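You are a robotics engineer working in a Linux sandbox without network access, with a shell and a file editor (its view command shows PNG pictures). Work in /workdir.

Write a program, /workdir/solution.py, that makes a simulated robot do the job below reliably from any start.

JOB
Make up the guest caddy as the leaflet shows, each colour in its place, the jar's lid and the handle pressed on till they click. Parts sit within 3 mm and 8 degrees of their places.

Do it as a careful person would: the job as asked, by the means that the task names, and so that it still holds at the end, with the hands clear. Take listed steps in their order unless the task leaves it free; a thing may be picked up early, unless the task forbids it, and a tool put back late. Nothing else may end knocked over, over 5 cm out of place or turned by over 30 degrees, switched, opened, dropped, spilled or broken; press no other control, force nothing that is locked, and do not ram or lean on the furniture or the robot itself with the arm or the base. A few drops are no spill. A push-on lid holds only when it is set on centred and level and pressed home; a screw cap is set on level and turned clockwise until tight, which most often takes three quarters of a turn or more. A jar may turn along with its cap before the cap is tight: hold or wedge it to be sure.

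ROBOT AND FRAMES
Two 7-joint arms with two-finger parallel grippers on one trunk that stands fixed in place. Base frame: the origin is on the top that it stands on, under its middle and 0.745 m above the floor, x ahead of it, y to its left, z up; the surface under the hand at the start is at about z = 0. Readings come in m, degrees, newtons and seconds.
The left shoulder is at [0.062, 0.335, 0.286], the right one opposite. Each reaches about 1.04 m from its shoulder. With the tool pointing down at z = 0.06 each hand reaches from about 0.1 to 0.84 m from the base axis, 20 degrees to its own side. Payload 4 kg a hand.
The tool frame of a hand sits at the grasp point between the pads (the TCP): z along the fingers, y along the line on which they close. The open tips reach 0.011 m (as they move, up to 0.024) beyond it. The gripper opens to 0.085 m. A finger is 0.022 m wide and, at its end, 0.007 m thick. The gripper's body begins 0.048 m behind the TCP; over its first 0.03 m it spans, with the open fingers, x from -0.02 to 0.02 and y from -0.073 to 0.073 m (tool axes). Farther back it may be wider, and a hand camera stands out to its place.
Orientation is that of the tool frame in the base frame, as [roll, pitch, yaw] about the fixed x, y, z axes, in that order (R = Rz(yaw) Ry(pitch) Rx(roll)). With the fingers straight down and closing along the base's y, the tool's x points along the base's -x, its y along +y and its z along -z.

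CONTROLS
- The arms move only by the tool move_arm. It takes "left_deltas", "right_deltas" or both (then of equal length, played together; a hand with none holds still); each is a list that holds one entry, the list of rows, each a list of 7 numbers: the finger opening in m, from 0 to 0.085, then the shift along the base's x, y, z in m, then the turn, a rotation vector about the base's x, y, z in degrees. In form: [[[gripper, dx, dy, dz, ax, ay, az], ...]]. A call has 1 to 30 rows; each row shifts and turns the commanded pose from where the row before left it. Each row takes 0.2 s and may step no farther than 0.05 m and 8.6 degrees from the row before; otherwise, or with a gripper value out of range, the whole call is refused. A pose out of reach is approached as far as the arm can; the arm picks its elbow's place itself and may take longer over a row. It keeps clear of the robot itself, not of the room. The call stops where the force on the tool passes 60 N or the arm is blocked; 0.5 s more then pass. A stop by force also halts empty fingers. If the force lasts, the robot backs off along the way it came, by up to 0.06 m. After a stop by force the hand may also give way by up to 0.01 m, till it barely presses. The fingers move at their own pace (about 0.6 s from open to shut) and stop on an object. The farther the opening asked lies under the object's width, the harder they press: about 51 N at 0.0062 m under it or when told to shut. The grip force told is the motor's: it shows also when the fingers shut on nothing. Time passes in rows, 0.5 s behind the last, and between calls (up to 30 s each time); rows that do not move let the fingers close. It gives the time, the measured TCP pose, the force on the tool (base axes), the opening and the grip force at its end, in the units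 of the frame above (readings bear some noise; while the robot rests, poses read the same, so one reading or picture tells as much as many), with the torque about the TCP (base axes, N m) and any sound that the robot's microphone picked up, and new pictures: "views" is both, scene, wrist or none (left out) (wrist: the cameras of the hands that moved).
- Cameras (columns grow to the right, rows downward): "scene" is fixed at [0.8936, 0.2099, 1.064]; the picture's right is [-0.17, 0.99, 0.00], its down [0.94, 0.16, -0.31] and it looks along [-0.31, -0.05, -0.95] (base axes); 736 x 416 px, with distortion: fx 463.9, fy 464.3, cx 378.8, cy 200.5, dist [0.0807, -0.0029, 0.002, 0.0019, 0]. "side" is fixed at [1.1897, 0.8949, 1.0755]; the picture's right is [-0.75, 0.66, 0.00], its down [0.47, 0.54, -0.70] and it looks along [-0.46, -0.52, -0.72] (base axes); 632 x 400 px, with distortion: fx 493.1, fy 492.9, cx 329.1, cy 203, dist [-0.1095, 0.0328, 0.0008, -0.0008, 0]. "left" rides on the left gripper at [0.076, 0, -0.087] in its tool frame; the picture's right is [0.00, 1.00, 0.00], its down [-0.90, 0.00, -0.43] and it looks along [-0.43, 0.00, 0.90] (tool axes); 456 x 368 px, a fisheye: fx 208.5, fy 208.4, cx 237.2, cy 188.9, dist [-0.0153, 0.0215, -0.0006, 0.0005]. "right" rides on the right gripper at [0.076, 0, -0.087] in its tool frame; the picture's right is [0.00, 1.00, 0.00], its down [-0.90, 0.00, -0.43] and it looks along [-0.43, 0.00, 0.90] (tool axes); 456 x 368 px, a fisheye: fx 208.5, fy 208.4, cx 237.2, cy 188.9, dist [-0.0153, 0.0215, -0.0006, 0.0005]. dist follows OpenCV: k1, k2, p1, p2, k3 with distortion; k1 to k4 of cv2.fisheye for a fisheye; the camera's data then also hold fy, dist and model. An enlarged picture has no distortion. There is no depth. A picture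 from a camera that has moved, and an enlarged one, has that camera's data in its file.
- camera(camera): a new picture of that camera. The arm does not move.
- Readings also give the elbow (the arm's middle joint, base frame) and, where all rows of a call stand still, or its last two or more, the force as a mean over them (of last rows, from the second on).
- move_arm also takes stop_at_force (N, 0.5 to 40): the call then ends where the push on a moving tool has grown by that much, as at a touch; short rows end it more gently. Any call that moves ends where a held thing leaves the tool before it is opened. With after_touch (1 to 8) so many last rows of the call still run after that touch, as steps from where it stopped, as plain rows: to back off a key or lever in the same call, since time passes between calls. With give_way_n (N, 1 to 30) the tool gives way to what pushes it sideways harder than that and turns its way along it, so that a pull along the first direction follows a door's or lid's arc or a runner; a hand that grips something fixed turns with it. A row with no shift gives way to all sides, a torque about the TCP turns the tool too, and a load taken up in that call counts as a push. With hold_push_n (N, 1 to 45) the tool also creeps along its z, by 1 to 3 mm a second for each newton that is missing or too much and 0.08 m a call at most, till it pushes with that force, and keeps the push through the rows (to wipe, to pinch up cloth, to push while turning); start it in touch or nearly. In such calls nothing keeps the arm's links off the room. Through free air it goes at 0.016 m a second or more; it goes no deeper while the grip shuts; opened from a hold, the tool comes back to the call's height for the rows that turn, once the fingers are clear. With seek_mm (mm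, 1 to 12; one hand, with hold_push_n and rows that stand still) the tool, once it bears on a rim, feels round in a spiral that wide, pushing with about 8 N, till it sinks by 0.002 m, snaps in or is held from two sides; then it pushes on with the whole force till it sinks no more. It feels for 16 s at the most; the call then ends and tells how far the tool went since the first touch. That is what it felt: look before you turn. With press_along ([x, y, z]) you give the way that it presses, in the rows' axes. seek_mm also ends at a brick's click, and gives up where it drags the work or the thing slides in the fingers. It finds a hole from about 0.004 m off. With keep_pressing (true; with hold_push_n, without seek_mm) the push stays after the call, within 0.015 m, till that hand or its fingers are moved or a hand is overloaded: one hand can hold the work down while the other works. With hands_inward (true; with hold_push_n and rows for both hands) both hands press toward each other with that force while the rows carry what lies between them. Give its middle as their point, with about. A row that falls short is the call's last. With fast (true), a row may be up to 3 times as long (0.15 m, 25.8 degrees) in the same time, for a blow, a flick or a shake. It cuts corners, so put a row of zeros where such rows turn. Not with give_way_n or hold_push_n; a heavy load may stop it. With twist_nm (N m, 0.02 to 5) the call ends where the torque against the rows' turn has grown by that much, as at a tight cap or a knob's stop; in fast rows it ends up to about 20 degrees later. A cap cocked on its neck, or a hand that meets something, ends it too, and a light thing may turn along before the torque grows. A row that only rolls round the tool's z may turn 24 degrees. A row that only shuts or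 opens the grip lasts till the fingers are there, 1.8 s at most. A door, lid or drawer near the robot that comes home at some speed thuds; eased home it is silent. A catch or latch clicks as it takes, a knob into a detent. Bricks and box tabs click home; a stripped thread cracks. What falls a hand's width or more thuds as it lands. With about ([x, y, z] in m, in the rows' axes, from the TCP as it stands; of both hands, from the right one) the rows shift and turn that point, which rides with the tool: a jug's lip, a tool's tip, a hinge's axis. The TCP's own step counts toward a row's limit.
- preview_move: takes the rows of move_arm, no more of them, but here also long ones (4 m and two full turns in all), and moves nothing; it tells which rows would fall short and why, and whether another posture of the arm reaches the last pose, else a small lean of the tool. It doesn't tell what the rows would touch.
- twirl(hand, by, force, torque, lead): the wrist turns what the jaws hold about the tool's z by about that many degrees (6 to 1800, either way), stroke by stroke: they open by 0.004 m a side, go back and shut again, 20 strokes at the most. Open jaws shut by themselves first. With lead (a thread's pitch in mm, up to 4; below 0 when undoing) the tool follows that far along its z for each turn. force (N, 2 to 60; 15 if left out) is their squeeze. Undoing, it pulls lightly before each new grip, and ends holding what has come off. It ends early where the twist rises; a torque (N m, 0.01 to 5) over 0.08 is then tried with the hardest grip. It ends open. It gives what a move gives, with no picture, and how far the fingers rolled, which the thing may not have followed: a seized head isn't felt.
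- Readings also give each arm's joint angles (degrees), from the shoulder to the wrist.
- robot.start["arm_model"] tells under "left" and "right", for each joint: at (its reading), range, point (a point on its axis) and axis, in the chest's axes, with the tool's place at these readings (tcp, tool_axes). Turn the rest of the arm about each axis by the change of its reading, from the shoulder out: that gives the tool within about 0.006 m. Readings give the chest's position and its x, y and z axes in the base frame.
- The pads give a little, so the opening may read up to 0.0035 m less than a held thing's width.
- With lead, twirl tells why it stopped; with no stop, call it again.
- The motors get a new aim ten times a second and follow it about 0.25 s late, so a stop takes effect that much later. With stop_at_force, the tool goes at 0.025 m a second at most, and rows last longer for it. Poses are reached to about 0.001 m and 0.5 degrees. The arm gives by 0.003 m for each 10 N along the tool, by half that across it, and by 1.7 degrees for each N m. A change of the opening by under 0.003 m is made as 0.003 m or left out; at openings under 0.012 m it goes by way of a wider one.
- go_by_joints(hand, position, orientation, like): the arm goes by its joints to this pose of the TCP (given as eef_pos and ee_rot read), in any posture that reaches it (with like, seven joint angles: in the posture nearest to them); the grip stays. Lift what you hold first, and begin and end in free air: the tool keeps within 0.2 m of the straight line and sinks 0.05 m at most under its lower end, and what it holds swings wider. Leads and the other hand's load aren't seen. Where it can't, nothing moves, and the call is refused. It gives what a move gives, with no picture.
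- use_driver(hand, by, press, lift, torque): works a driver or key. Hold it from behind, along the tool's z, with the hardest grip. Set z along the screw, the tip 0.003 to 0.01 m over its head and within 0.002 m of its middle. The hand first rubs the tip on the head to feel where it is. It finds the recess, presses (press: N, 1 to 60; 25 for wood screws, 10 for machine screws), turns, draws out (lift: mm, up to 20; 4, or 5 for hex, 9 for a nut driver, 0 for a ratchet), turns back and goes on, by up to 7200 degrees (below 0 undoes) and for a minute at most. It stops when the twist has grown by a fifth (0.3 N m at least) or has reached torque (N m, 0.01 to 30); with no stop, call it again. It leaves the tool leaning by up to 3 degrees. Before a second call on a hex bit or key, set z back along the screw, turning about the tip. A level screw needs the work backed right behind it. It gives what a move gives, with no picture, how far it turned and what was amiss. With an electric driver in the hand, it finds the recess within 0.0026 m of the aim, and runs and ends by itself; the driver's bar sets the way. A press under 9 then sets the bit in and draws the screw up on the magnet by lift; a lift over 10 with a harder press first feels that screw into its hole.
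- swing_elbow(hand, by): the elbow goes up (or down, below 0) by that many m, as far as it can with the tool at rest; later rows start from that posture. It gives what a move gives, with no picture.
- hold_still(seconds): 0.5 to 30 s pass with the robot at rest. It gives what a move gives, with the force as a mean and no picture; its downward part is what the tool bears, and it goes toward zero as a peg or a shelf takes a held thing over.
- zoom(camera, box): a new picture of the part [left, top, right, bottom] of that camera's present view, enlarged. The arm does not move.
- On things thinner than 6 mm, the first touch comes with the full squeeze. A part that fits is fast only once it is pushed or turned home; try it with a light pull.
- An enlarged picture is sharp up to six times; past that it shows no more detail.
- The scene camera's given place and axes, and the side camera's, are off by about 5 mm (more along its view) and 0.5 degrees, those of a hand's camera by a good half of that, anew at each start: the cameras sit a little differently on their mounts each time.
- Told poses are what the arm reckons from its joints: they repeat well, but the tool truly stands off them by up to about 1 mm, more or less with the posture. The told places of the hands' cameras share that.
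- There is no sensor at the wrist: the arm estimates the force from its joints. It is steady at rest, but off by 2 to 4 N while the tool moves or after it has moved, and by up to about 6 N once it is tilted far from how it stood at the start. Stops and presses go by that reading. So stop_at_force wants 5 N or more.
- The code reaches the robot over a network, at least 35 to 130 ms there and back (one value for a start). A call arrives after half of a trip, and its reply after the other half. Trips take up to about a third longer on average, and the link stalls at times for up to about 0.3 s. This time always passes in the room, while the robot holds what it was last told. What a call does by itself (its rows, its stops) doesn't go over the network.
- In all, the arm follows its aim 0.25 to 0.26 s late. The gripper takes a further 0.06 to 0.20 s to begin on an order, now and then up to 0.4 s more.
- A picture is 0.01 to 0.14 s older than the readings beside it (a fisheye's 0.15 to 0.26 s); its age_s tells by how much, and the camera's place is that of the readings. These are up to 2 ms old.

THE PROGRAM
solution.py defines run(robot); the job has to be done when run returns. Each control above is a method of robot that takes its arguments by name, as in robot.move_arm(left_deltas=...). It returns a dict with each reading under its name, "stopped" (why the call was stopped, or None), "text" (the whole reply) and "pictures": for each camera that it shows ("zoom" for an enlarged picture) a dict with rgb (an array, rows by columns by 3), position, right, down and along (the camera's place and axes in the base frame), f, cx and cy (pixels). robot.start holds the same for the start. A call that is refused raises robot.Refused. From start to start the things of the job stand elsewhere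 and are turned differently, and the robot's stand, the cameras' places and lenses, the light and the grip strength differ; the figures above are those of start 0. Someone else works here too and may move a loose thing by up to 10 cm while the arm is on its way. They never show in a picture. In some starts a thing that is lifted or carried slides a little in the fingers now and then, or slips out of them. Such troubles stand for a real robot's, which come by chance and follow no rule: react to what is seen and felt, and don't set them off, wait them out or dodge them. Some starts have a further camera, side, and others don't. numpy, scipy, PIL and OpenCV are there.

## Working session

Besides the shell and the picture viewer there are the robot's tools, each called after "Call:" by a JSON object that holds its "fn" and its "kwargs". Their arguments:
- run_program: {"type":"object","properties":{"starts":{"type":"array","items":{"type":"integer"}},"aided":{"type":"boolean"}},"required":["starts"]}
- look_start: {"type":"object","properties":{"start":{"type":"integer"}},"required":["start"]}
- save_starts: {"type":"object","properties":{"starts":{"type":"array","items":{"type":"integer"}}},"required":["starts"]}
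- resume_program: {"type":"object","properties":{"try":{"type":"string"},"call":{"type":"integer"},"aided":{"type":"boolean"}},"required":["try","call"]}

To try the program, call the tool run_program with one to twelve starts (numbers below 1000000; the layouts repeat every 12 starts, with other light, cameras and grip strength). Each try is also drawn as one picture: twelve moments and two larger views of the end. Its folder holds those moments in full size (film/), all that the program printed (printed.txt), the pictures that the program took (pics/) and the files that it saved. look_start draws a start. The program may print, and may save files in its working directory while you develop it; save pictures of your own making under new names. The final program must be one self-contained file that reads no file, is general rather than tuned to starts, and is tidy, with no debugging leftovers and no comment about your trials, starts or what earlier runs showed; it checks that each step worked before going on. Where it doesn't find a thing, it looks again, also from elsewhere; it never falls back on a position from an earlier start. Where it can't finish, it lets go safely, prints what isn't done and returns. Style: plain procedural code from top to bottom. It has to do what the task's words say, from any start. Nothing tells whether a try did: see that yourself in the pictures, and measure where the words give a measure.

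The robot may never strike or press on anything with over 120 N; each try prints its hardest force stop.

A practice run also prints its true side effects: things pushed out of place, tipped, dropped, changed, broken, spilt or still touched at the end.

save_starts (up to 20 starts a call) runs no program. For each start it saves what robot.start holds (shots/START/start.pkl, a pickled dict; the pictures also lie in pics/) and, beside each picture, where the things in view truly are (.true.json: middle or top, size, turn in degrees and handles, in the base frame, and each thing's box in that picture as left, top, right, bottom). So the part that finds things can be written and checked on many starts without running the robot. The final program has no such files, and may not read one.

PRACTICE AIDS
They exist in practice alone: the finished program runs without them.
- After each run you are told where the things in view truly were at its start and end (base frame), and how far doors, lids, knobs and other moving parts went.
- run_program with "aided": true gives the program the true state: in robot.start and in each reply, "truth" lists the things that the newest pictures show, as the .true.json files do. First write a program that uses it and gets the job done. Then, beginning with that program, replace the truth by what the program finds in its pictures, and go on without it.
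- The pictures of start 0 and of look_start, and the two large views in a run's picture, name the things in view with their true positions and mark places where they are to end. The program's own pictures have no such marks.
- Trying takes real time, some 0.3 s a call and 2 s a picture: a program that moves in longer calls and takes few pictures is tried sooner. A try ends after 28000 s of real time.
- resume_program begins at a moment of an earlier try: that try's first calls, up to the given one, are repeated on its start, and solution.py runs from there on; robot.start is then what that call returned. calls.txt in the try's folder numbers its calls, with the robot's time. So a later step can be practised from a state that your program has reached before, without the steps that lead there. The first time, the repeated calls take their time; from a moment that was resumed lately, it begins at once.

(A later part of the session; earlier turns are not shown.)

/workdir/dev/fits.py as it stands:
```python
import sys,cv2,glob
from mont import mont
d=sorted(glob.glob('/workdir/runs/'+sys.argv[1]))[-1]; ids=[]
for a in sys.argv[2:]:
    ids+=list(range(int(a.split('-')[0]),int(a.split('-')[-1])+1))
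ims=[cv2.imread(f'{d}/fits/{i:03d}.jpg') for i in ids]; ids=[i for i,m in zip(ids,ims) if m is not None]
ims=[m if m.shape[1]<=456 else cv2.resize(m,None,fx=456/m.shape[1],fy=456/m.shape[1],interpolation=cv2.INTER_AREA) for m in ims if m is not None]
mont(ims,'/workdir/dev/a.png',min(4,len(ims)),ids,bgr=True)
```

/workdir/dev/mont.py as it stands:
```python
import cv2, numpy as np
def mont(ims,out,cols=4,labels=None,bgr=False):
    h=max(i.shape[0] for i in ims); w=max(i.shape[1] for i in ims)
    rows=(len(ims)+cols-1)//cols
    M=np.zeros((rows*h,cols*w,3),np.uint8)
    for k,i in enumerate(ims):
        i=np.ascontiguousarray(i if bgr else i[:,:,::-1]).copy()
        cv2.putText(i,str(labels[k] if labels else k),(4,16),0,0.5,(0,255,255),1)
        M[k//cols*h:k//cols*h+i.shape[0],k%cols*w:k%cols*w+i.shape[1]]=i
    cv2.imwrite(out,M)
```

View /workdir/runs/026_start18/film.png

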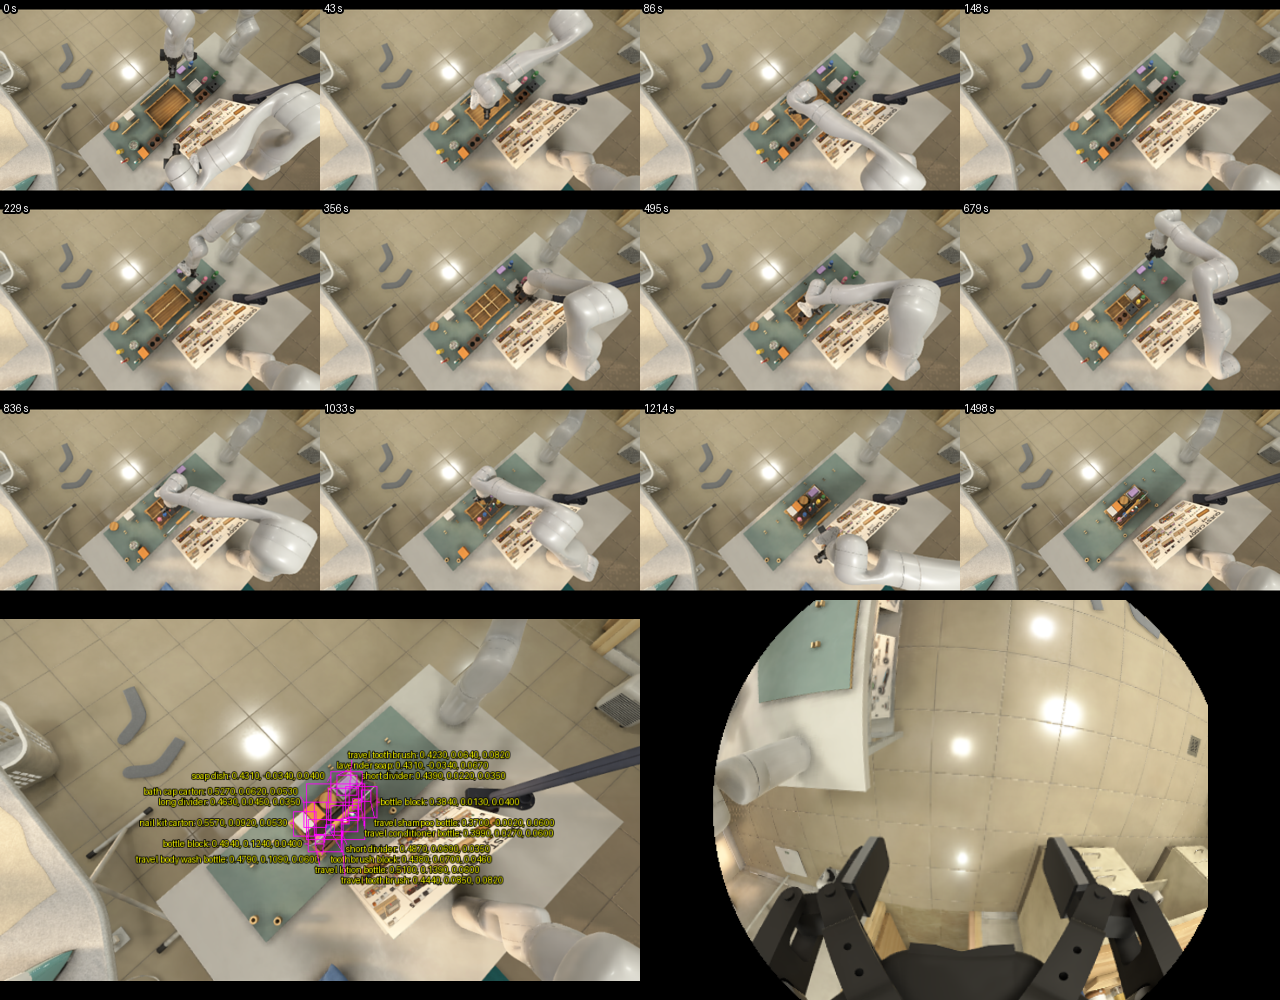

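```bash
cd /workdir/dev; sed -n '/STEP handle/,/\[807\]/p' ../runs/026_start18/log.txt | cut -c1-170; sed -n '/STEP teal/,/STEP jar /p' ../runs/026_start18/log.txt | cut -c1-170; python3 fits.py 026_start18 152-155 100 102 46 59
```

```text
[711] STEP handle t 1136.0 real 1512
[711] plan handle place left 0.018 0.031 15.3164
[718]    fit 144 grip handle 0.8 [ 0.78  0.99 -0.36 -0.07  0.09 -0.46]
[718]    fit 145 grip handle 0.78 [-0.02  0.03  0.   -0.    0.   -0.04]
[718]    fit 146 grip handle 0.8 [ 0.48  1.91 -0.6   0.13  0.25 -0.46]
[718]    fit 147 grip handle 0.8 [ 0.04  0.13  0.   -0.    0.   -0.07]
[726] grip 18.1 18.1
[727]   ! move_arm ['stopped in row 4 (left hand): the held thing left the tool']
[727] LOST handle [-123.21    1.49   25.28   -0.02    0.13   -0.49]
[731]    fit 148 look_round handle 0.72 [-3.38 -0.03 -0.44  0.25 -1.06 -0.27]
[731]    fit 149 look_round handle 0.74 [-0.17 -0.27 -0.   -0.    0.   -0.07]
[732]     search handle 0.7011 0.7114 [-128.      0.87    0.16    0.02   -0.15   -0.98]
[733]     search handle 0.466 0.5449 [-128.92  -34.27    0.49   -0.05    0.04   -0.66]
[734]     search handle 0.4048 0.7603 [-128.77   35.35    0.29    0.13    0.33   -1.25]
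[735]     search handle 0.3845 0.5333 [ -91.42   45.44    0.57    0.54    0.34 -178.57]
[736]     search handle 0.4109 0.431 [ -13.06   -3.76    8.11 -125.64    3.55  125.79]
[737]     search handle 0.3127 0.4208 [-261.9   -76.32    8.84   -2.87   89.96    3.  ]
[748] dump round 1 handle
[755]     search handle 1.1671 0.9021 [-130.26    0.51   -0.03   -0.03    0.2     0.19]
[755] find_again handle 0.9271 [-130.26    0.51   -0.03   -0.03    0.2     0.19]
[755] plan handle place right 0.018 0.031 14.9388
[764]    fit 150 grip handle 0.89 [ 1.64  1.73 -0.28 -0.15  0.12 -0.21]
[764]    fit 151 grip handle 0.9 [ 0.03  0.27  0.   -0.    0.   -0.  ]
[772] grip 18.1 18.4
[776]    fit 152 measure_in_hand handle 0.79 [ 0.62  0.01  0.45  0.   -0.15  0.07]
[776]    fit 153 measure_in_hand handle 0.94 [ 0.2  -0.11  4.85  0.    0.1   0.01]
[777]    fit 154 measure_host tray 0.96 [ 1.26  2.48  0.   -0.   -0.01  0.03]
[783] put handle short -1.8496 off [-0.06 -0.11 -1.85 -0.1  -0.27 -0.12] [-0.9, 0.4, -1.8]
[787]    fit 155 look_after handle 0.42 [ 0.02 -0.01  0.01  0.1   0.11 -0.04]
[787]    fit 156 look_after handle 0.39 [-0.55  0.23 -0.7   0.54 -1.28 -1.06]
[791]    fit 157 look_round handle 0.45 [-1.41 -0.14  0.04  0.34 -1.59  0.54]
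[792]     search handle 0.1915 0.5448 [-115.56  -43.83    0.31   -0.09    0.05  166.47]
[807] dump round 2 handle
[457] STEP teal toothbrush t 764.5 real 1043
[457] plan teal toothbrush place left 0.0092 0.0222 15.7612
[464]    fit 93 grip brush 0.9 [ 0.93 -2.63  0.22 -0.16 -0.02  1.42]
[468] grip 10.1 23.0
[473]    fit 94 measure_in_hand brush 0.83 [ 0.62  0.32  0.85  0.09  0.55 -0.07]
[473]    fit 95 measure_in_hand brush 0.89 [-0.61  0.3   2.89  0.07  1.84 -0.01]
[474]    fit 96 measure_host brush block 0.96 [ 0.77  0.26 -0.32 -0.   -0.01 -0.05]
[474]    fit 97 measure_host brush block 0.96 [ 1.42  0.1  -0.24  0.   -0.   -0.09]
[480] put teal toothbrush short 0.7487 off [-0.3  -0.26  0.75  0.04  0.34 -0.07] [-1.2, 0.8, 7.5]
[484]    fit 98 look_after brush 0.81 [-0.08 -0.23  0.29  0.11 -0.27  0.06]
[484]    fit 99 look_after brush 0.86 [ 0.05 -0.22  2.68  0.13 -0.03  0.54]
[484] PLACE teal toothbrush True [-1.29 -0.26  1.04] in tray [-33.07 -16.24   6.34]
[484] STEP red toothbrush t 804.7 real 1098
[484] plan red toothbrush place left 0.0092 0.0222 15.0596
[492]    fit 100 grip brush 0.43 [ 1.1   7.11 -0.02  0.13 -0.01 -4.94]
[492]    fit 101 grip brush 0.3 [ 0.3   0.1  -0.08 -0.02  0.   -6.95]
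[492]    fit 102 grip brush 0.9 [ 0.97 -3.01  0.88 -0.23 -0.08  0.98]
[499] grip 10.1 20.7
[504]    fit 103 measure_in_hand brush 0.86 [-0.12  0.7   0.35  0.13  0.23  0.1 ]
[504]    fit 104 measure_in_hand brush 0.87 [-0.58  0.68  1.1   0.12  0.76  0.09]
[505]    fit 105 measure_host brush block 0.93 [-1.69 -1.08 -0.22  0.    0.   -0.83]
[505]    fit 106 measure_host brush block 0.92 [-0.23 -1.   -0.33  0.    0.   -0.89]
[511]   ! move_arm ['stopped in row 24 (left hand): touch']
[511] put red toothbrush short 1.882 off [-0.09  0.04  1.88 -0.11 -0.   -0.12] [-0.4, 0.1, 1.7]
[515]    fit 107 look_after brush 0.87 [-0.01 -0.48  0.15  0.06 -0.11  0.06]
[515] PLACE red toothbrush True [-0.42 -0.53  2.03] in tray [-33.68  13.71   7.17]
[515] STEP jar t 852.9 real 1154
```

View /workdir/dev/a.png

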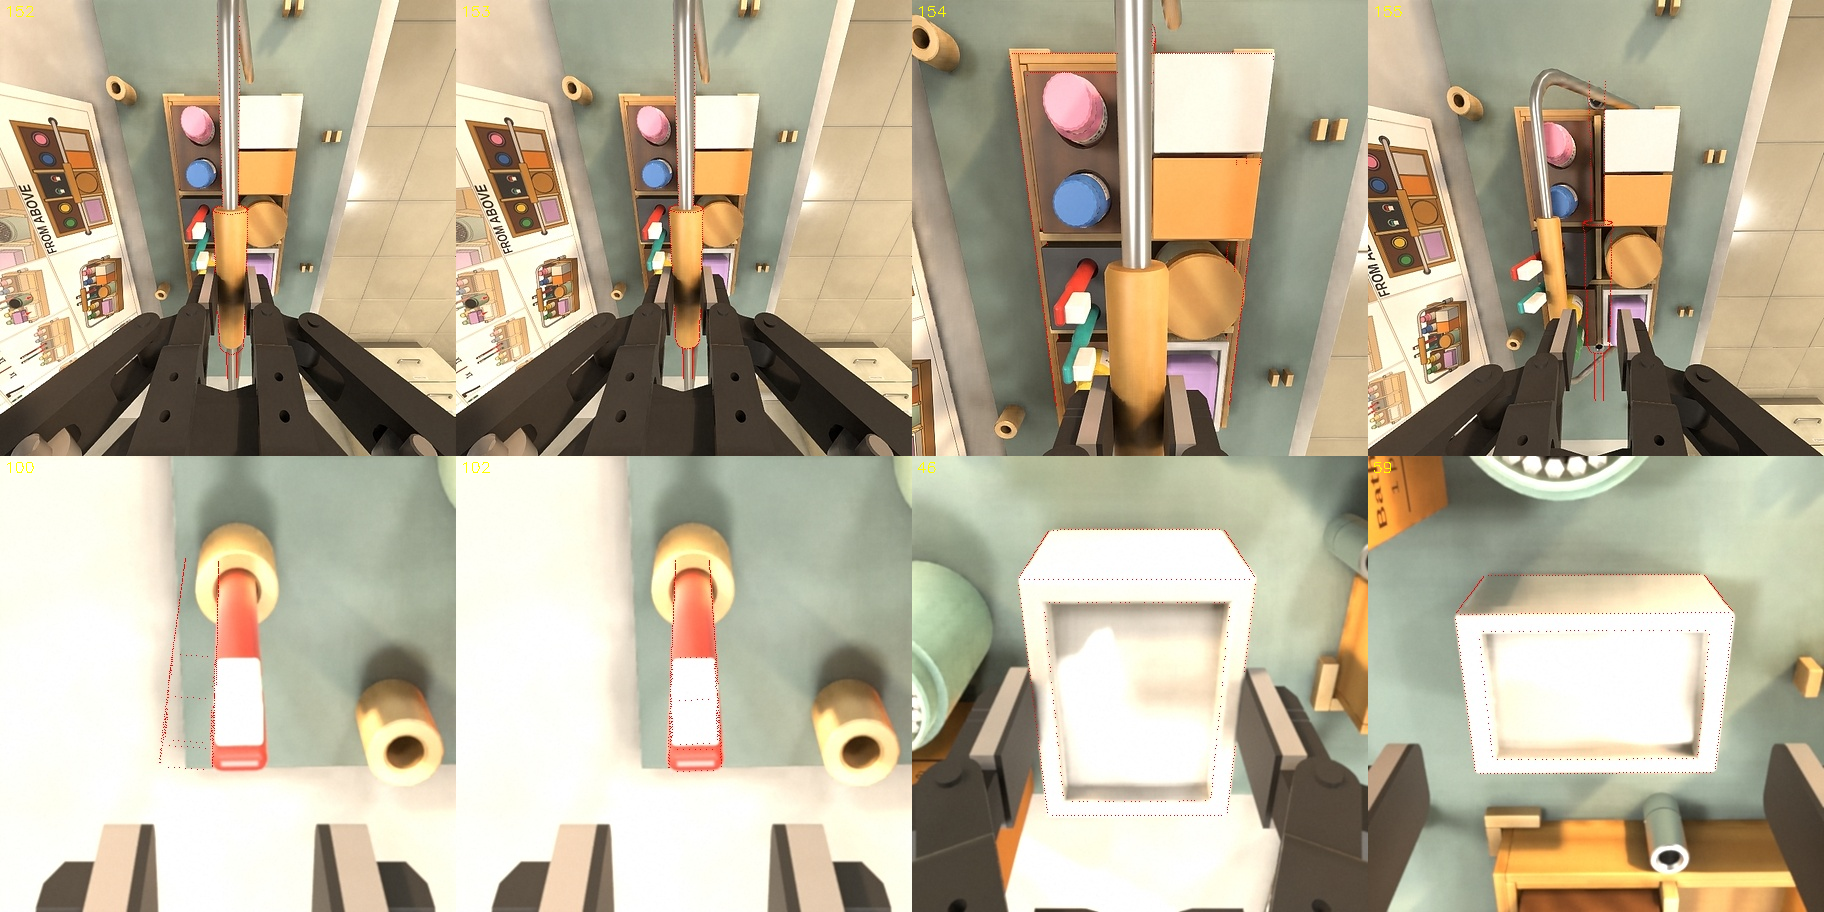

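```bash
cd /workdir/runs; for d in 019_* 025_* 026_*; do sed -n '/STEP handle/,$p' $d/log.txt | grep -B1 "put handle" | cut -c1-130 | tr '\n' ' '; echo; done | grep put | sed -E 's/ +/ /g'; sed -n '/STEP handle/,$p' 026_start26/log.txt | grep "press\|snap" | cut -c1-120;  sed -n '/STEP red/,/STEP soap/p' 026_start25/log.txt | cut -c1-150
```

```text
[626] ! move_arm ['stopped in row 17 (left hand): touch'] [626] put handle short 1.4597 off [-0.28 -0.56 1.46 0.21 -0.43 0.25] [-1.2, 0.8, 0.9] 
[630] fit 122 measure_host tray 0.95 [ 0.15 0.61 -0.02 -0. 0.01 -0.11] [636] put handle short 1.6913 off [ 0.27 0.16 1.69 0.11 0.07 -0.1 ] [-0.4, 1.7, 5.6] 
[648] fit 117 measure_host tray 0.95 [ 0.68 0.73 -0.09 0. -0. 0.01] [650] put handle short 1.9806 off [ 0.08 -0.64 1.98 -0.04 -0.22 0.1 ] [0.2, -0.2, 6.1] 
[599] fit 125 measure_host tray 0.9 [ 0.37 0.4 0.07 -0. -0. 0. ] [605] put handle short 1.9194 off [-0.2 -0.56 1.92 -0.15 -0.38 -0.04] [-1.2, -0.4, 6.0] 
[637] ! move_arm ['stopped in row 16 (left hand): touch'] [637] put handle short 3.6021 off [-0.24 -0.34 3.6 0.35 -0.14 0.13] [0.4, -3.0, 0.4] 
[761] fit 142 measure_host tray 0.91 [ 0.16 1.41 -0.08 0. 0. 0.09] [767] put handle short -0.6563 off [ 0.12 -0.35 -0.66 0.13 0.12 0.08] [2.5, -0.3, 3.1] 
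[700] ! move_arm ['stopped in row 12 (left hand): touch'] [700] put handle short 16.291 off [-1.48 -1.27 16.29 -0.28 -0.04 -0.41] [-2.0, -1.5, 1.7] -- [704] fit 129 measure_host tray 0.99 [ 0.1 0.48 0. 0. -0. 0.03] [710] put handle short 0.0715 off [-0.12 0.21 0.07 -0.16 0.14 -0.08] [-0.9, 0.3, 4.4] 
[873] fit 173 measure_host tray 0.91 [-0.17 0.48 -0.15 0. -0. -0.02] [879] put handle short -0.5994 off [-0.39 -0.13 -0.6 0.09 -0.24 -0.17] [0.2, 1.5, 4.2] 
[1389] fit 312 measure_host tray 0.95 [ 0.16 0.79 -0.08 0. -0. 0. ] [1395] put handle short 0.8809 off [ 0.26 -0.45 0.88 -0.26 -0.14 -0.19] [-0.8, -0.4, 5.1] 
[777] fit 154 measure_host tray 0.96 [ 1.26 2.48 0. -0. -0.01 0.03] [783] put handle short -1.8496 off [-0.06 -0.11 -1.85 -0.1 -0.27 -0.12] [-0.9, 0.4, -1.8] 
[727] ! move_arm ['stopped in row 17 (left hand): touch'] [727] put handle short 2.5881 off [ 0.03 -0.28 2.59 -0.18 -0.19 -0.01] [-1.2, -0.1, 1.6] 
[827] fit 140 measure_host tray 0.95 [ 0.69 1.36 -0.16 0.01 -0. 0.02] [831] put handle short 0.492 off [ 0.15 -0.18 0.49 0.09 0.18 0.03] [0.8, -0.1, 5.3] 
[719] ! move_arm ['stopped in row 17 (left hand): touch'] [719] put handle short 3.2542 off [ 0.5 -0.3 3.25 -0.13 0.06 0.02] [-2.1, 0.4, 2.1] 
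[728] press [-0.4  1.2  0.9] [ 0.55  0.02 -2.25  0.07  0.07 -0.1 ] 0
[729] press [0.9 2.3 3.5] [-0.45  0.32 -2.45 -0.07 -0.21 -0.  ] 0
[730] press [-0.2  1.9  6.5] [-0.45  0.42 -2.55 -0.14 -0.14 -0.1 ] 0
[731] press [-0.2  1.5  9.5] [-0.45  0.52 -2.65 -0.21 -0.35 -0.1 ] 0
[732] press [-0.9  1.8 12.9] [-0.35  0.52 -2.75 -0.28 -0.42 -0.1 ] 0
[733] press [-0.9  2.9 18.1] [-0.05  0.42 -2.85 -0.43 -0.56 -0.  ] 0
[734]   ! move_arm ['heard: snap']
[734] press [-0.1  3.  19. ] [-0.35  0.62 -3.95 -0.5  -0.63 -0.  ] 1
[507] STEP red toothbrush t 852.4 real 1153
[507] plan red toothbrush place left 0.0092 0.0222 15.7795
[515]    fit 81 grip brush 0.89 [-0.32 -1.68  0.06  0.16  0.03 -0.73]
[522] grip 9.9 21.1
[527]    fit 82 measure_in_hand brush 0.91 [ 1.41  0.54  1.28 -0.07  0.16  0.04]
[528]    fit 83 measure_host brush block 0.97 [-0.61 -0.73 -0.09 -0.    0.   -0.44]
[528]    fit 84 measure_host brush block 0.97 [ 1.38 -1.   -0.23 -0.    0.01 -0.44]
[534]   ! move_arm ['stopped in row 24 (left hand): touch']
[534] put red toothbrush short 3.3147 off [ 0.81  0.31  3.31 -0.07  0.24  0.13] [-0.9, -0.9, 1.8]
[537]    fit 85 measure_in_hand brush 0.92 [-0.35 -0.17 -0.19  0.09  0.26 -0.04]
[538]    fit 86 measure_host brush block 0.95 [-1.84  0.57 -0.02  0.01 -0.    0.33]
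[538]    fit 87 measure_host brush block 0.96 [-0.45 -0.44 -0.19  0.    0.   -0.03]
[544]   ! move_arm ['stopped in row 24 (left hand): touch']
[544] put red toothbrush short 3.1073 off [ 0.73 -0.83  3.11  0.04 -0.16 -0.24] [-0.1, -1.1, 2.4]
[548]    fit 88 look_after brush 0.92 [ 0.11 -0.02 -0.1  -0.04  0.24  0.02]
[548] plan red toothbrush place left 0.0092 0.0152 14.4464
[555]    fit 89 grip brush 0.94 [ 0.14 -0.16  0.28 -0.05  0.01 -0.22]
[559] grip 9.9 20.9
[563]    fit 90 measure_in_hand brush 0.93 [ 0.34  0.56  0.68 -0.01 -0.1   0.11]
[564]    fit 91 measure_host brush block 0.96 [ 0.11 -0.4  -0.38  0.    0.01 -0.01]
[564]    fit 92 measure_host brush block 0.97 [-0.3  -0.84 -0.46  0.    0.   -0.04]
[570]   ! move_arm ['stopped in row 24 (left hand): touch']
[570] put red toothbrush short 2.8806 off [ 0.07 -0.02  2.88 -0.19 -0.31  0.06] [-0.2, -1.3, 1.7]
[574]    fit 93 look_after brush 0.94 [ 0.19 -0.15 -0.21  0.11  0.45  0.07]
[574] plan red toothbrush place left 0.0092 0.0152 14.4462
[581]    fit 94 grip brush 0.92 [ 0.19  0.18  0.27 -0.07 -0.   -0.89]
[584] grip 9.9 21.1
[588]    fit 95 measure_in_hand brush 0.95 [0.25 0.54 0.56 0.14 0.1  0.09]
[589]    fit 96 measure_host brush block 0.95 [-0.2  -0.15 -0.17  0.    0.   -0.02]
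[589]    fit 97 measure_host brush block 0.96 [-0.43 -0.99 -0.36  0.   -0.   -0.08]
[595]   ! move_arm ['stopped in row 24 (left hand): touch']
[595] put red toothbrush short 1.9954 off [ 0.54 -0.39  2.   -0.03  0.24 -0.09] [-0.3, -0.3, 1.6]
[599]    fit 98 look_after brush 0.96 [ 0.21 -0.33 -0.16 -0.04  0.35  0.08]
[599] PLACE red toothbrush True [ 0.2  -0.79  1.84] in tray [-33.95  13.52   6.98]
[599] STEP jar t 984.2 real 1390
[599] plan jar place left 0.056 0.069 14.8211
[606]    fit 99 grip jar 0.95 [-0.47 -1.67 -0.43  0.03 -0.18 -0.  ]
[611] grip 54.4 17.9
[616]    fit 100 measure_in_hand jar 0.88 [-1.58  0.52 -0.02  0.12  0.23  0.  ]
[617]    fit 101 measure_host tray 0.93 [ 0.24 -0.13 -0.16 -0.01  0.01 -0.02]
[623]   ! move_arm ['stopped in row 24 (left hand): touch']
[623] put jar short 3.3107 off [ 0.73 -0.41  3.31  0.09 -0.06  0.15] [-1.7, 0.3, 2.3]
[626]    fit 102 measure_in_hand jar 0.83 [ 0.07 -0.17  3.18 -0.26  0.22  0.  ]
[626]    fit 103 measure_in_hand jar 0.74 [-1.96  0.3   4.57  0.27  2.37 -0.01]
[627]    fit 104 measure_host tray 0.93 [-0.03 -0.06  0.01 -0.01  0.01 -0.03]
[632] put jar short 0.1271 off [ 0.5   0.26  0.13  0.05 -0.11 -0.02] [-1.6, -0.2, 5.7]
[636]    fit 105 look_after jar 0.92 [ 0.34 -0.05 -0.27 -0.02 -0.12 -0.  ]
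[636] PLACE jar True [ 0.96  0.27 -0.14] in tray [34.71  0.27  5.36]
[636] STEP soap t 1041.6 real 1475
```

```bash
cd /workdir; wc -l src/*; ls dev runs | head -120
```

```text
  293 src/10_shapes.py
  188 src/20_vision.py
  322 src/25_find.py
  311 src/30_motion.py
  257 src/40_plan.py
  147 src/45_look.py
  350 src/50_job.py
 1868 total
dev:
C.pkl
__pycache__
a.png
a0.png
a1.png
a11.png
a2.png
a3.png
a4.png
a5.png
a6.png
a7.png
a8.png
a9.png
b.png
base.py
build.py
c.png
col.pkl
colconf.py
colrows.pkl
colstat.py
d.png
dbg.py
e.png
e1.py
ed.py
f.png
fits.py
geo.py
ld.py
m1.py
m2.py
m3.py
m4.py
mk.sh
mont.py
names.py
o1.txt
o2.txt
p1.txt
p2.txt
parts0.pkl
parts1.pkl
parts11.pkl
parts2.pkl
parts3.pkl
parts4.pkl
parts5.pkl
parts6.pkl
parts7.pkl
parts8.pkl
parts9.pkl
poses0.pkl
poses1.pkl
poses11.pkl
poses2.pkl
poses3.pkl
poses4.pkl
poses5.pkl
poses6.pkl
poses7.pkl
poses8.pkl
poses9.pkl
res.sh
rf.py
slips.py
sm.py
sol.py
src_bak1
src_bak2
sv.py
t1.py
t2.py
t3.py
t4.py
t5.py
t_col.py
t_dish.py
t_fit.py
t_jar.py
t_leaf.py
t_plan.py
t_spot.py
t_survey.py
t_tray.py
tri.py
truth.py
w_drop.py
w_fine.py
w_log.py
w_survey.py
x1.pkl

runs:
002_start0
004_start10
005_start10
006_start0
007_start0
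008_start0
008_start2
009_start1
009_start11
009_start2
009_start3
009_start4
009_start5
009_start6
009_start7
009_start8
009_start9
010_start0
011_start0
012_start0
013_start0
014_start0
015_start1
015_start2
```

```bash
cd /workdir; cat src/10_shapes.py
```

```text
"""Makes up the guest caddy in the order of its leaflet.

Every part has a small model of its edges. The parts are found by colour, measured by fitting
the model to enlarged pictures, measured again in the hand, and lowered in under force watch.
The tray's frame has its origin on the mat under the tray's middle, x toward the front row,
y along the tray. A part's frame has its origin in the middle of its underside.
"""
from contextlib import suppress
from itertools import accumulate, product
from types import SimpleNamespace

import cv2
import numpy as np
from scipy.ndimage import map_coordinates
from scipy.optimize import least_squares
from scipy.spatial import cKDTree
from scipy.spatial.transform import Rotation

MM = 0.001
DEG = np.pi / 180
UP = np.array([0.0, 0.0, 1.0])
HANDS = ("left", "right")
SHOULDER = {"left": np.array([0.062, 0.335, 0.286]), "right": np.array([0.062, -0.335, 0.286])}
UPPER_ARM, FOREARM, HAND_LENGTH = 0.421, 0.314, 0.307
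ARM_REACH = 0.705
OPEN = 0.085
MAT_Z = 0.012
FLOOR = 5.5

state = SimpleNamespace()


class Stuck(Exception):
    """The job cannot go on."""


# ---------------------------------------------------------------- frames

def frame(x=0.0, y=0.0, z=0.0, yaw=0.0):
    pose = np.eye(4)
    pose[:3, :3] = Rotation.from_euler("z", yaw, degrees=True).as_matrix()
    pose[:3, 3] = x, y, z
    return pose


def twist(six):
    """The pose that shifts by six[:3] and turns by the rotation vector six[3:]."""
    pose = np.eye(4)
    pose[:3, :3] = Rotation.from_rotvec(six[3:]).as_matrix()
    pose[:3, 3] = six[:3]
    return pose


def turned(axis, degrees):
    return twist(np.r_[0, 0, 0, np.eye(3)[axis] * degrees * DEG])


def inverse(pose):
    return np.linalg.inv(pose)


def carry(pose, points):
    return np.asarray(points) @ pose[:3, :3].T + pose[:3, 3]


def raised(pose, height):
    return frame(z=height) @ pose


def backed(pose, distance):
    return pose @ frame(z=-distance)


def yaw_of(pose):
    """Heading of a pose, taken from its y axis, which is level for parts and tools alike."""
    return np.degrees(np.arctan2(-pose[0, 1], pose[1, 1]))


def tilt_of(pose):
    return np.degrees(np.arccos(np.clip(pose[2, 2], -1, 1)))


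def turn_between(start, end):
    return Rotation.from_matrix(end[:3, :3] @ start[:3, :3].T).as_rotvec(degrees=True)


def pointing_down(x, y, z, yaw):
    return frame(x, y, z, yaw) @ turned(1, 180)


# ---------------------------------------------------------------- models, in mm

def block(middle, half, edges=True):
    return ("box" if edges else "mass", np.array(middle) * MM, np.array(half) * MM)


def rod(middle, radius, half, axis=2, ends=False):
    return ("drum" if ends else "rod", np.array(middle) * MM, radius * MM, half * MM, axis)


def line(start, end):
    return ("line", np.array(start) * MM, np.array(end) * MM)


def ring(middle, radius):
    return ("ring", np.array(middle) * MM, radius * MM)


def rectangle(a, b, z):
    return [edge for s in (-1, 1) for edge in (line((s * a, -b, z), (s * a, b, z)),
                                               line((-a, s * b, z), (a, s * b, z)))]


def tray_shape():
    shape = rectangle(73.5, 130.9, 30) + rectangle(64.85, 122.1, 30) + rectangle(64.55, 121.8, 4.8)
    for s in (-1, 1):
        shape += [block((s * 69.1, 0, 15), (4.4, 130.9, 15), False),
                  block((0, s * 126.4, 15), (73.5, 4.5, 15), False),
                  rod((0, s * 138.5, 17), 7.5, 11.5), ring((0, s * 138.5, 30.6), 7.5),
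                  ring((0, s * 138.5, 30.6), 6), ring((0, s * 138.5, 28.9), 4.6)]
        for side in (-3.7, 3.7):
            shape.append(line((side, s * 122, 30), (side, s * 126, 30)))
            shape += [line((s * 64.8, y + side, 30), (s * 68.8, y + side, 30)) for y in (-33.2, 33.2)]
    return shape


def divider_shape(half_length, notches, low, high):
    shape = [block((0, 0, 17), (2.9, half_length, 16.9))]
    for y in [notch + side for notch in notches for side in (-3.7, 3.7)]:
        shape += [line((x, y, low), (x, y, high)) for x in (-2.9, 2.9)]
        shape += [line((-2.9, y, z), (2.9, y, z)) for z in (low, high)]
    return shape


def holder_shape(half_length, hole_y, hole_radius):
    holes = [ring((0, s * hole_y, 43.8 - depth), hole_radius + 1.2 - depth) for s in (-1, 1) for depth in (0, 1.2)]
    return [block((0, 0, 22), (28.6, half_length, 21.8))] + holes


def soap_shape(radius=6.5):
    core = np.array([19.8, 30.8, 10.8]) - radius
    shape = []
    for k in range(3):
        u, v = np.eye(3)[(k + 1) % 3], np.eye(3)[(k + 2) % 3]
        shape.append(block((0, 0, 10.8), core + radius * np.eye(3)[k], False))
        shape += [rod((a * u + b * v) * core + (0, 0, 10.8), radius, core[k], k) for a in (-1, 1) for b in (-1, 1)]
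    return shape


def handle_shape():
    shape = [rod((0, 0, 126), 9, 50, 1, True)]
    for s in (-1, 1):
        shape += [rod((0, s * 138.5, 53), 4, 53), rod((0, s * 85, 125), 4, 35, 1),
                  block((0, s * 130, 116), (4, 10, 10), False)]
    return shape


SHAPES = {
    "tray": tray_shape(),
    "long divider": divider_shape(124.4, (-33.2, 33.2), 17, 33.9),
    "short divider": divider_shape(67.4, (0,), 0.1, 17),
    "bottle block": holder_shape(40.7, 20.75, 14.15),
    "brush block": holder_shape(28.6, 15.35, 5.7),
    "dish": [block((0, 0, 21.9), (28.5, 40.5, 21.6))] + rectangle(23, 34.3, 43.2),
    "bottle": [rod((0, 0, 31.3), 13.5, 31, 2, True), rod((0, 0, 75.3), 11, 8, 2, True),
               rod((0, 0, 65), 10, 3)],
    "brush": [rod((0, 0, 48), 4.9, 48), block((0, 0, 115), (2.1, 4.6, 12.8)),
              block((6.35, 0, 115.8), (4.2, 4.05, 10))],
    "jar": [rod((0, 0, 25.4), 27.85, 25.1, 2, True), rod((0, 0, 54.4), 24.8, 4.05),
            ring((0, 0, 58.45), 24.8), ring((0, 0, 58.45), 22.7)],
    "lid": [rod((0, 0, 6.6), 27.45, 6.5, 2, True), ring((0, 0, 14.9), 26.1)],
    "soap": soap_shape(),
    "carton": [block((0, 0, 35), (27.3, 19.8, 34.75))],
    "handle": handle_shape(),
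}

# What holds a part where it first stands, and stays there.
STANDS = {
    "tray": [block((a * 70, b * 126, 6), (12, 14, 6)) for a in (-1, 1) for b in (-1, 1)],
    "long divider": [block((0, s * 92, 6), (9.5, 7, 6)) for s in (-1, 1)],
    "short divider": [block((0, s * 47, 6), (9.5, 7, 6)) for s in (-1, 1)],
    "brush": [rod((0, 0, 15), 11, 15)],
    "handle": [rod((0, s * 138.5, 13), 10, 13) for s in (-1, 1)],
}


# Points on the slope behind the mat that the leaflet stays behind, in the tray's frame.
LEAFLET = cKDTree([(-0.157 - 0.11 * rise, y, 0.3 * rise - MAT_Z)
                   for rise in np.linspace(0, 1, 60) for y in np.linspace(-0.3, 0.3, 75)])


def tip_of(opening):
    """How far the finger tips reach beyond the TCP: they swing on an arc."""
    return np.sqrt(0.0575 ** 2 - (0.037 - (0.0854 - opening) / 2) ** 2) - 0.033


def gripper_shape(opening):
    """Boxes round the fingers, knuckles, body, camera and wrist, in the tool's frame."""
    pad, tip = opening / MM / 2, tip_of(opening) / MM
    spans = [(-20, 20, -65, 65, -90, -52), (-40, 40, -40, 40, -150, -63),
             (40, 100, -24, 24, -125, -72), (-48, 48, -48, 48, -320, -130)]
    for low, high, depth, x in ((0, 13, 7.5, 11), (13, 24, 11, 11), (24, 38, 17, 14), (38, 62, 32, 20)):
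        inner = pad + (3 if low >= 38 else 0)
        spans += [(-x, x, *sorted((s * inner, s * (pad + depth))), tip - high, tip - low) for s in (-1, 1)]
    spans = np.array(spans, float)
    return [block((s[::2] + s[1::2]) / 2, (s[1::2] - s[::2]) / 2, False) for s in spans]


def extent(piece):
    """Middle and half sizes of the box round a solid piece of a model; None for a mere edge."""
    if piece[0] in ("box", "mass"):
        return piece[1], piece[2]
    if piece[0] in ("rod", "drum"):
        return piece[1], np.where(np.arange(3) == piece[4], piece[3], piece[2])
    return None


CORNERS = np.array([(a, b, c) for a in (-1, 1) for b in (-1, 1) for c in (-1, 1)])


def bounds(shape):
    """Middle and half sizes of the box round a whole model."""
    corners = np.vstack([e[0] + CORNERS * e[1] for e in map(extent, shape) if e])
    return (corners.max(0) + corners.min(0)) / 2, (corners.max(0) - corners.min(0)) / 2


def middle_of(part):
    return carry(part.pose, bounds(SHAPES[part.kind])[0])


def outline(shape, eye, step):
    """Points on the edges and silhouettes of a model as seen from eye, and the edges' directions."""
    points, directions = [], []

    def add_line(start, end):
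        length = np.linalg.norm(end - start)
        count = max(min(6, int(length / (0.9 * MM)) + 1), int(length / step))
        margin = min(0.2, 0.0015 / length)
        points.append(start + np.linspace(margin, 1 - margin, count)[:, None] * (end - start))
        directions.append(np.tile((end - start) / length, (count, 1)))

    def add_ring(middle, radius, k):
        u, v = np.eye(3)[(k + 1) % 3], np.eye(3)[(k + 2) % 3]
        angle = np.linspace(0, 2 * np.pi, max(16, int(2 * np.pi * radius / step)), endpoint=False)[:, None]
        points.append(middle + radius * (np.cos(angle) * u + np.sin(angle) * v))
        directions.append(np.cos(angle) * v - np.sin(angle) * u)

    for kind, first, *rest in shape:
        if kind == "line":
            add_line(first, rest[0])
        elif kind == "ring":
            add_ring(first, rest[0], 2)
        elif kind == "box":
            for k in range(3):
                for corner in CORNERS[CORNERS[:, k] < 0]:
                    add_line(first + corner * rest[0], first + (corner + 2 * np.eye(3)[k]) * rest[0])
        elif kind in ("rod", "drum"):
            radius, half, k = rest
            axis = np.eye(3)[k]
            toward = (eye - first) * (1 - axis)
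            distance = np.linalg.norm(toward)
            for s in (-1, 1):
                if kind == "drum":
                    add_ring(first + s * half * axis, radius, k)
                if distance > radius:
                    near = radius / distance
                    flank = radius * (near * toward + s * np.sqrt(1 - near ** 2) * np.cross(axis, toward)) / distance
                    add_line(first + flank - half * axis, first + flank + half * axis)
    return np.vstack(points), np.vstack(directions)


def hidden_by(shape, pose, eye, points, swell=-0.3 * MM):
    """Which of the points lie behind a model at that pose, as seen from eye."""
    back = inverse(pose)
    eye = carry(back, eye)
    rays = carry(back, points) - eye
    rays[np.abs(rays) < 1e-9] = 1e-9
    hidden = np.zeros(len(rays), bool)
    for piece in shape:
        if not extent(piece):
            continue
        middle, half = extent(piece)
        origin = eye - middle
        a, b = (-half - swell - origin) / rays, (half + swell - origin) / rays
        enter, leave = np.minimum(a, b).max(1), np.maximum(a, b).min(1)
        if piece[0] in ("rod", "drum"):
            flat = np.arange(3) != piece[4]
            square, mixed = (rays[:, flat] ** 2).sum(1), rays[:, flat] @ origin[flat]
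            root = np.sqrt(np.maximum(mixed ** 2 - square * (origin[flat] @ origin[flat] - (piece[2] + swell) ** 2), 0))
            enter, leave = np.maximum(enter, (-mixed - root) / square), np.minimum(leave, (root - mixed) / square)
        hidden |= (enter < leave) & (enter < 1) & (leave > 0)
    return hidden
```

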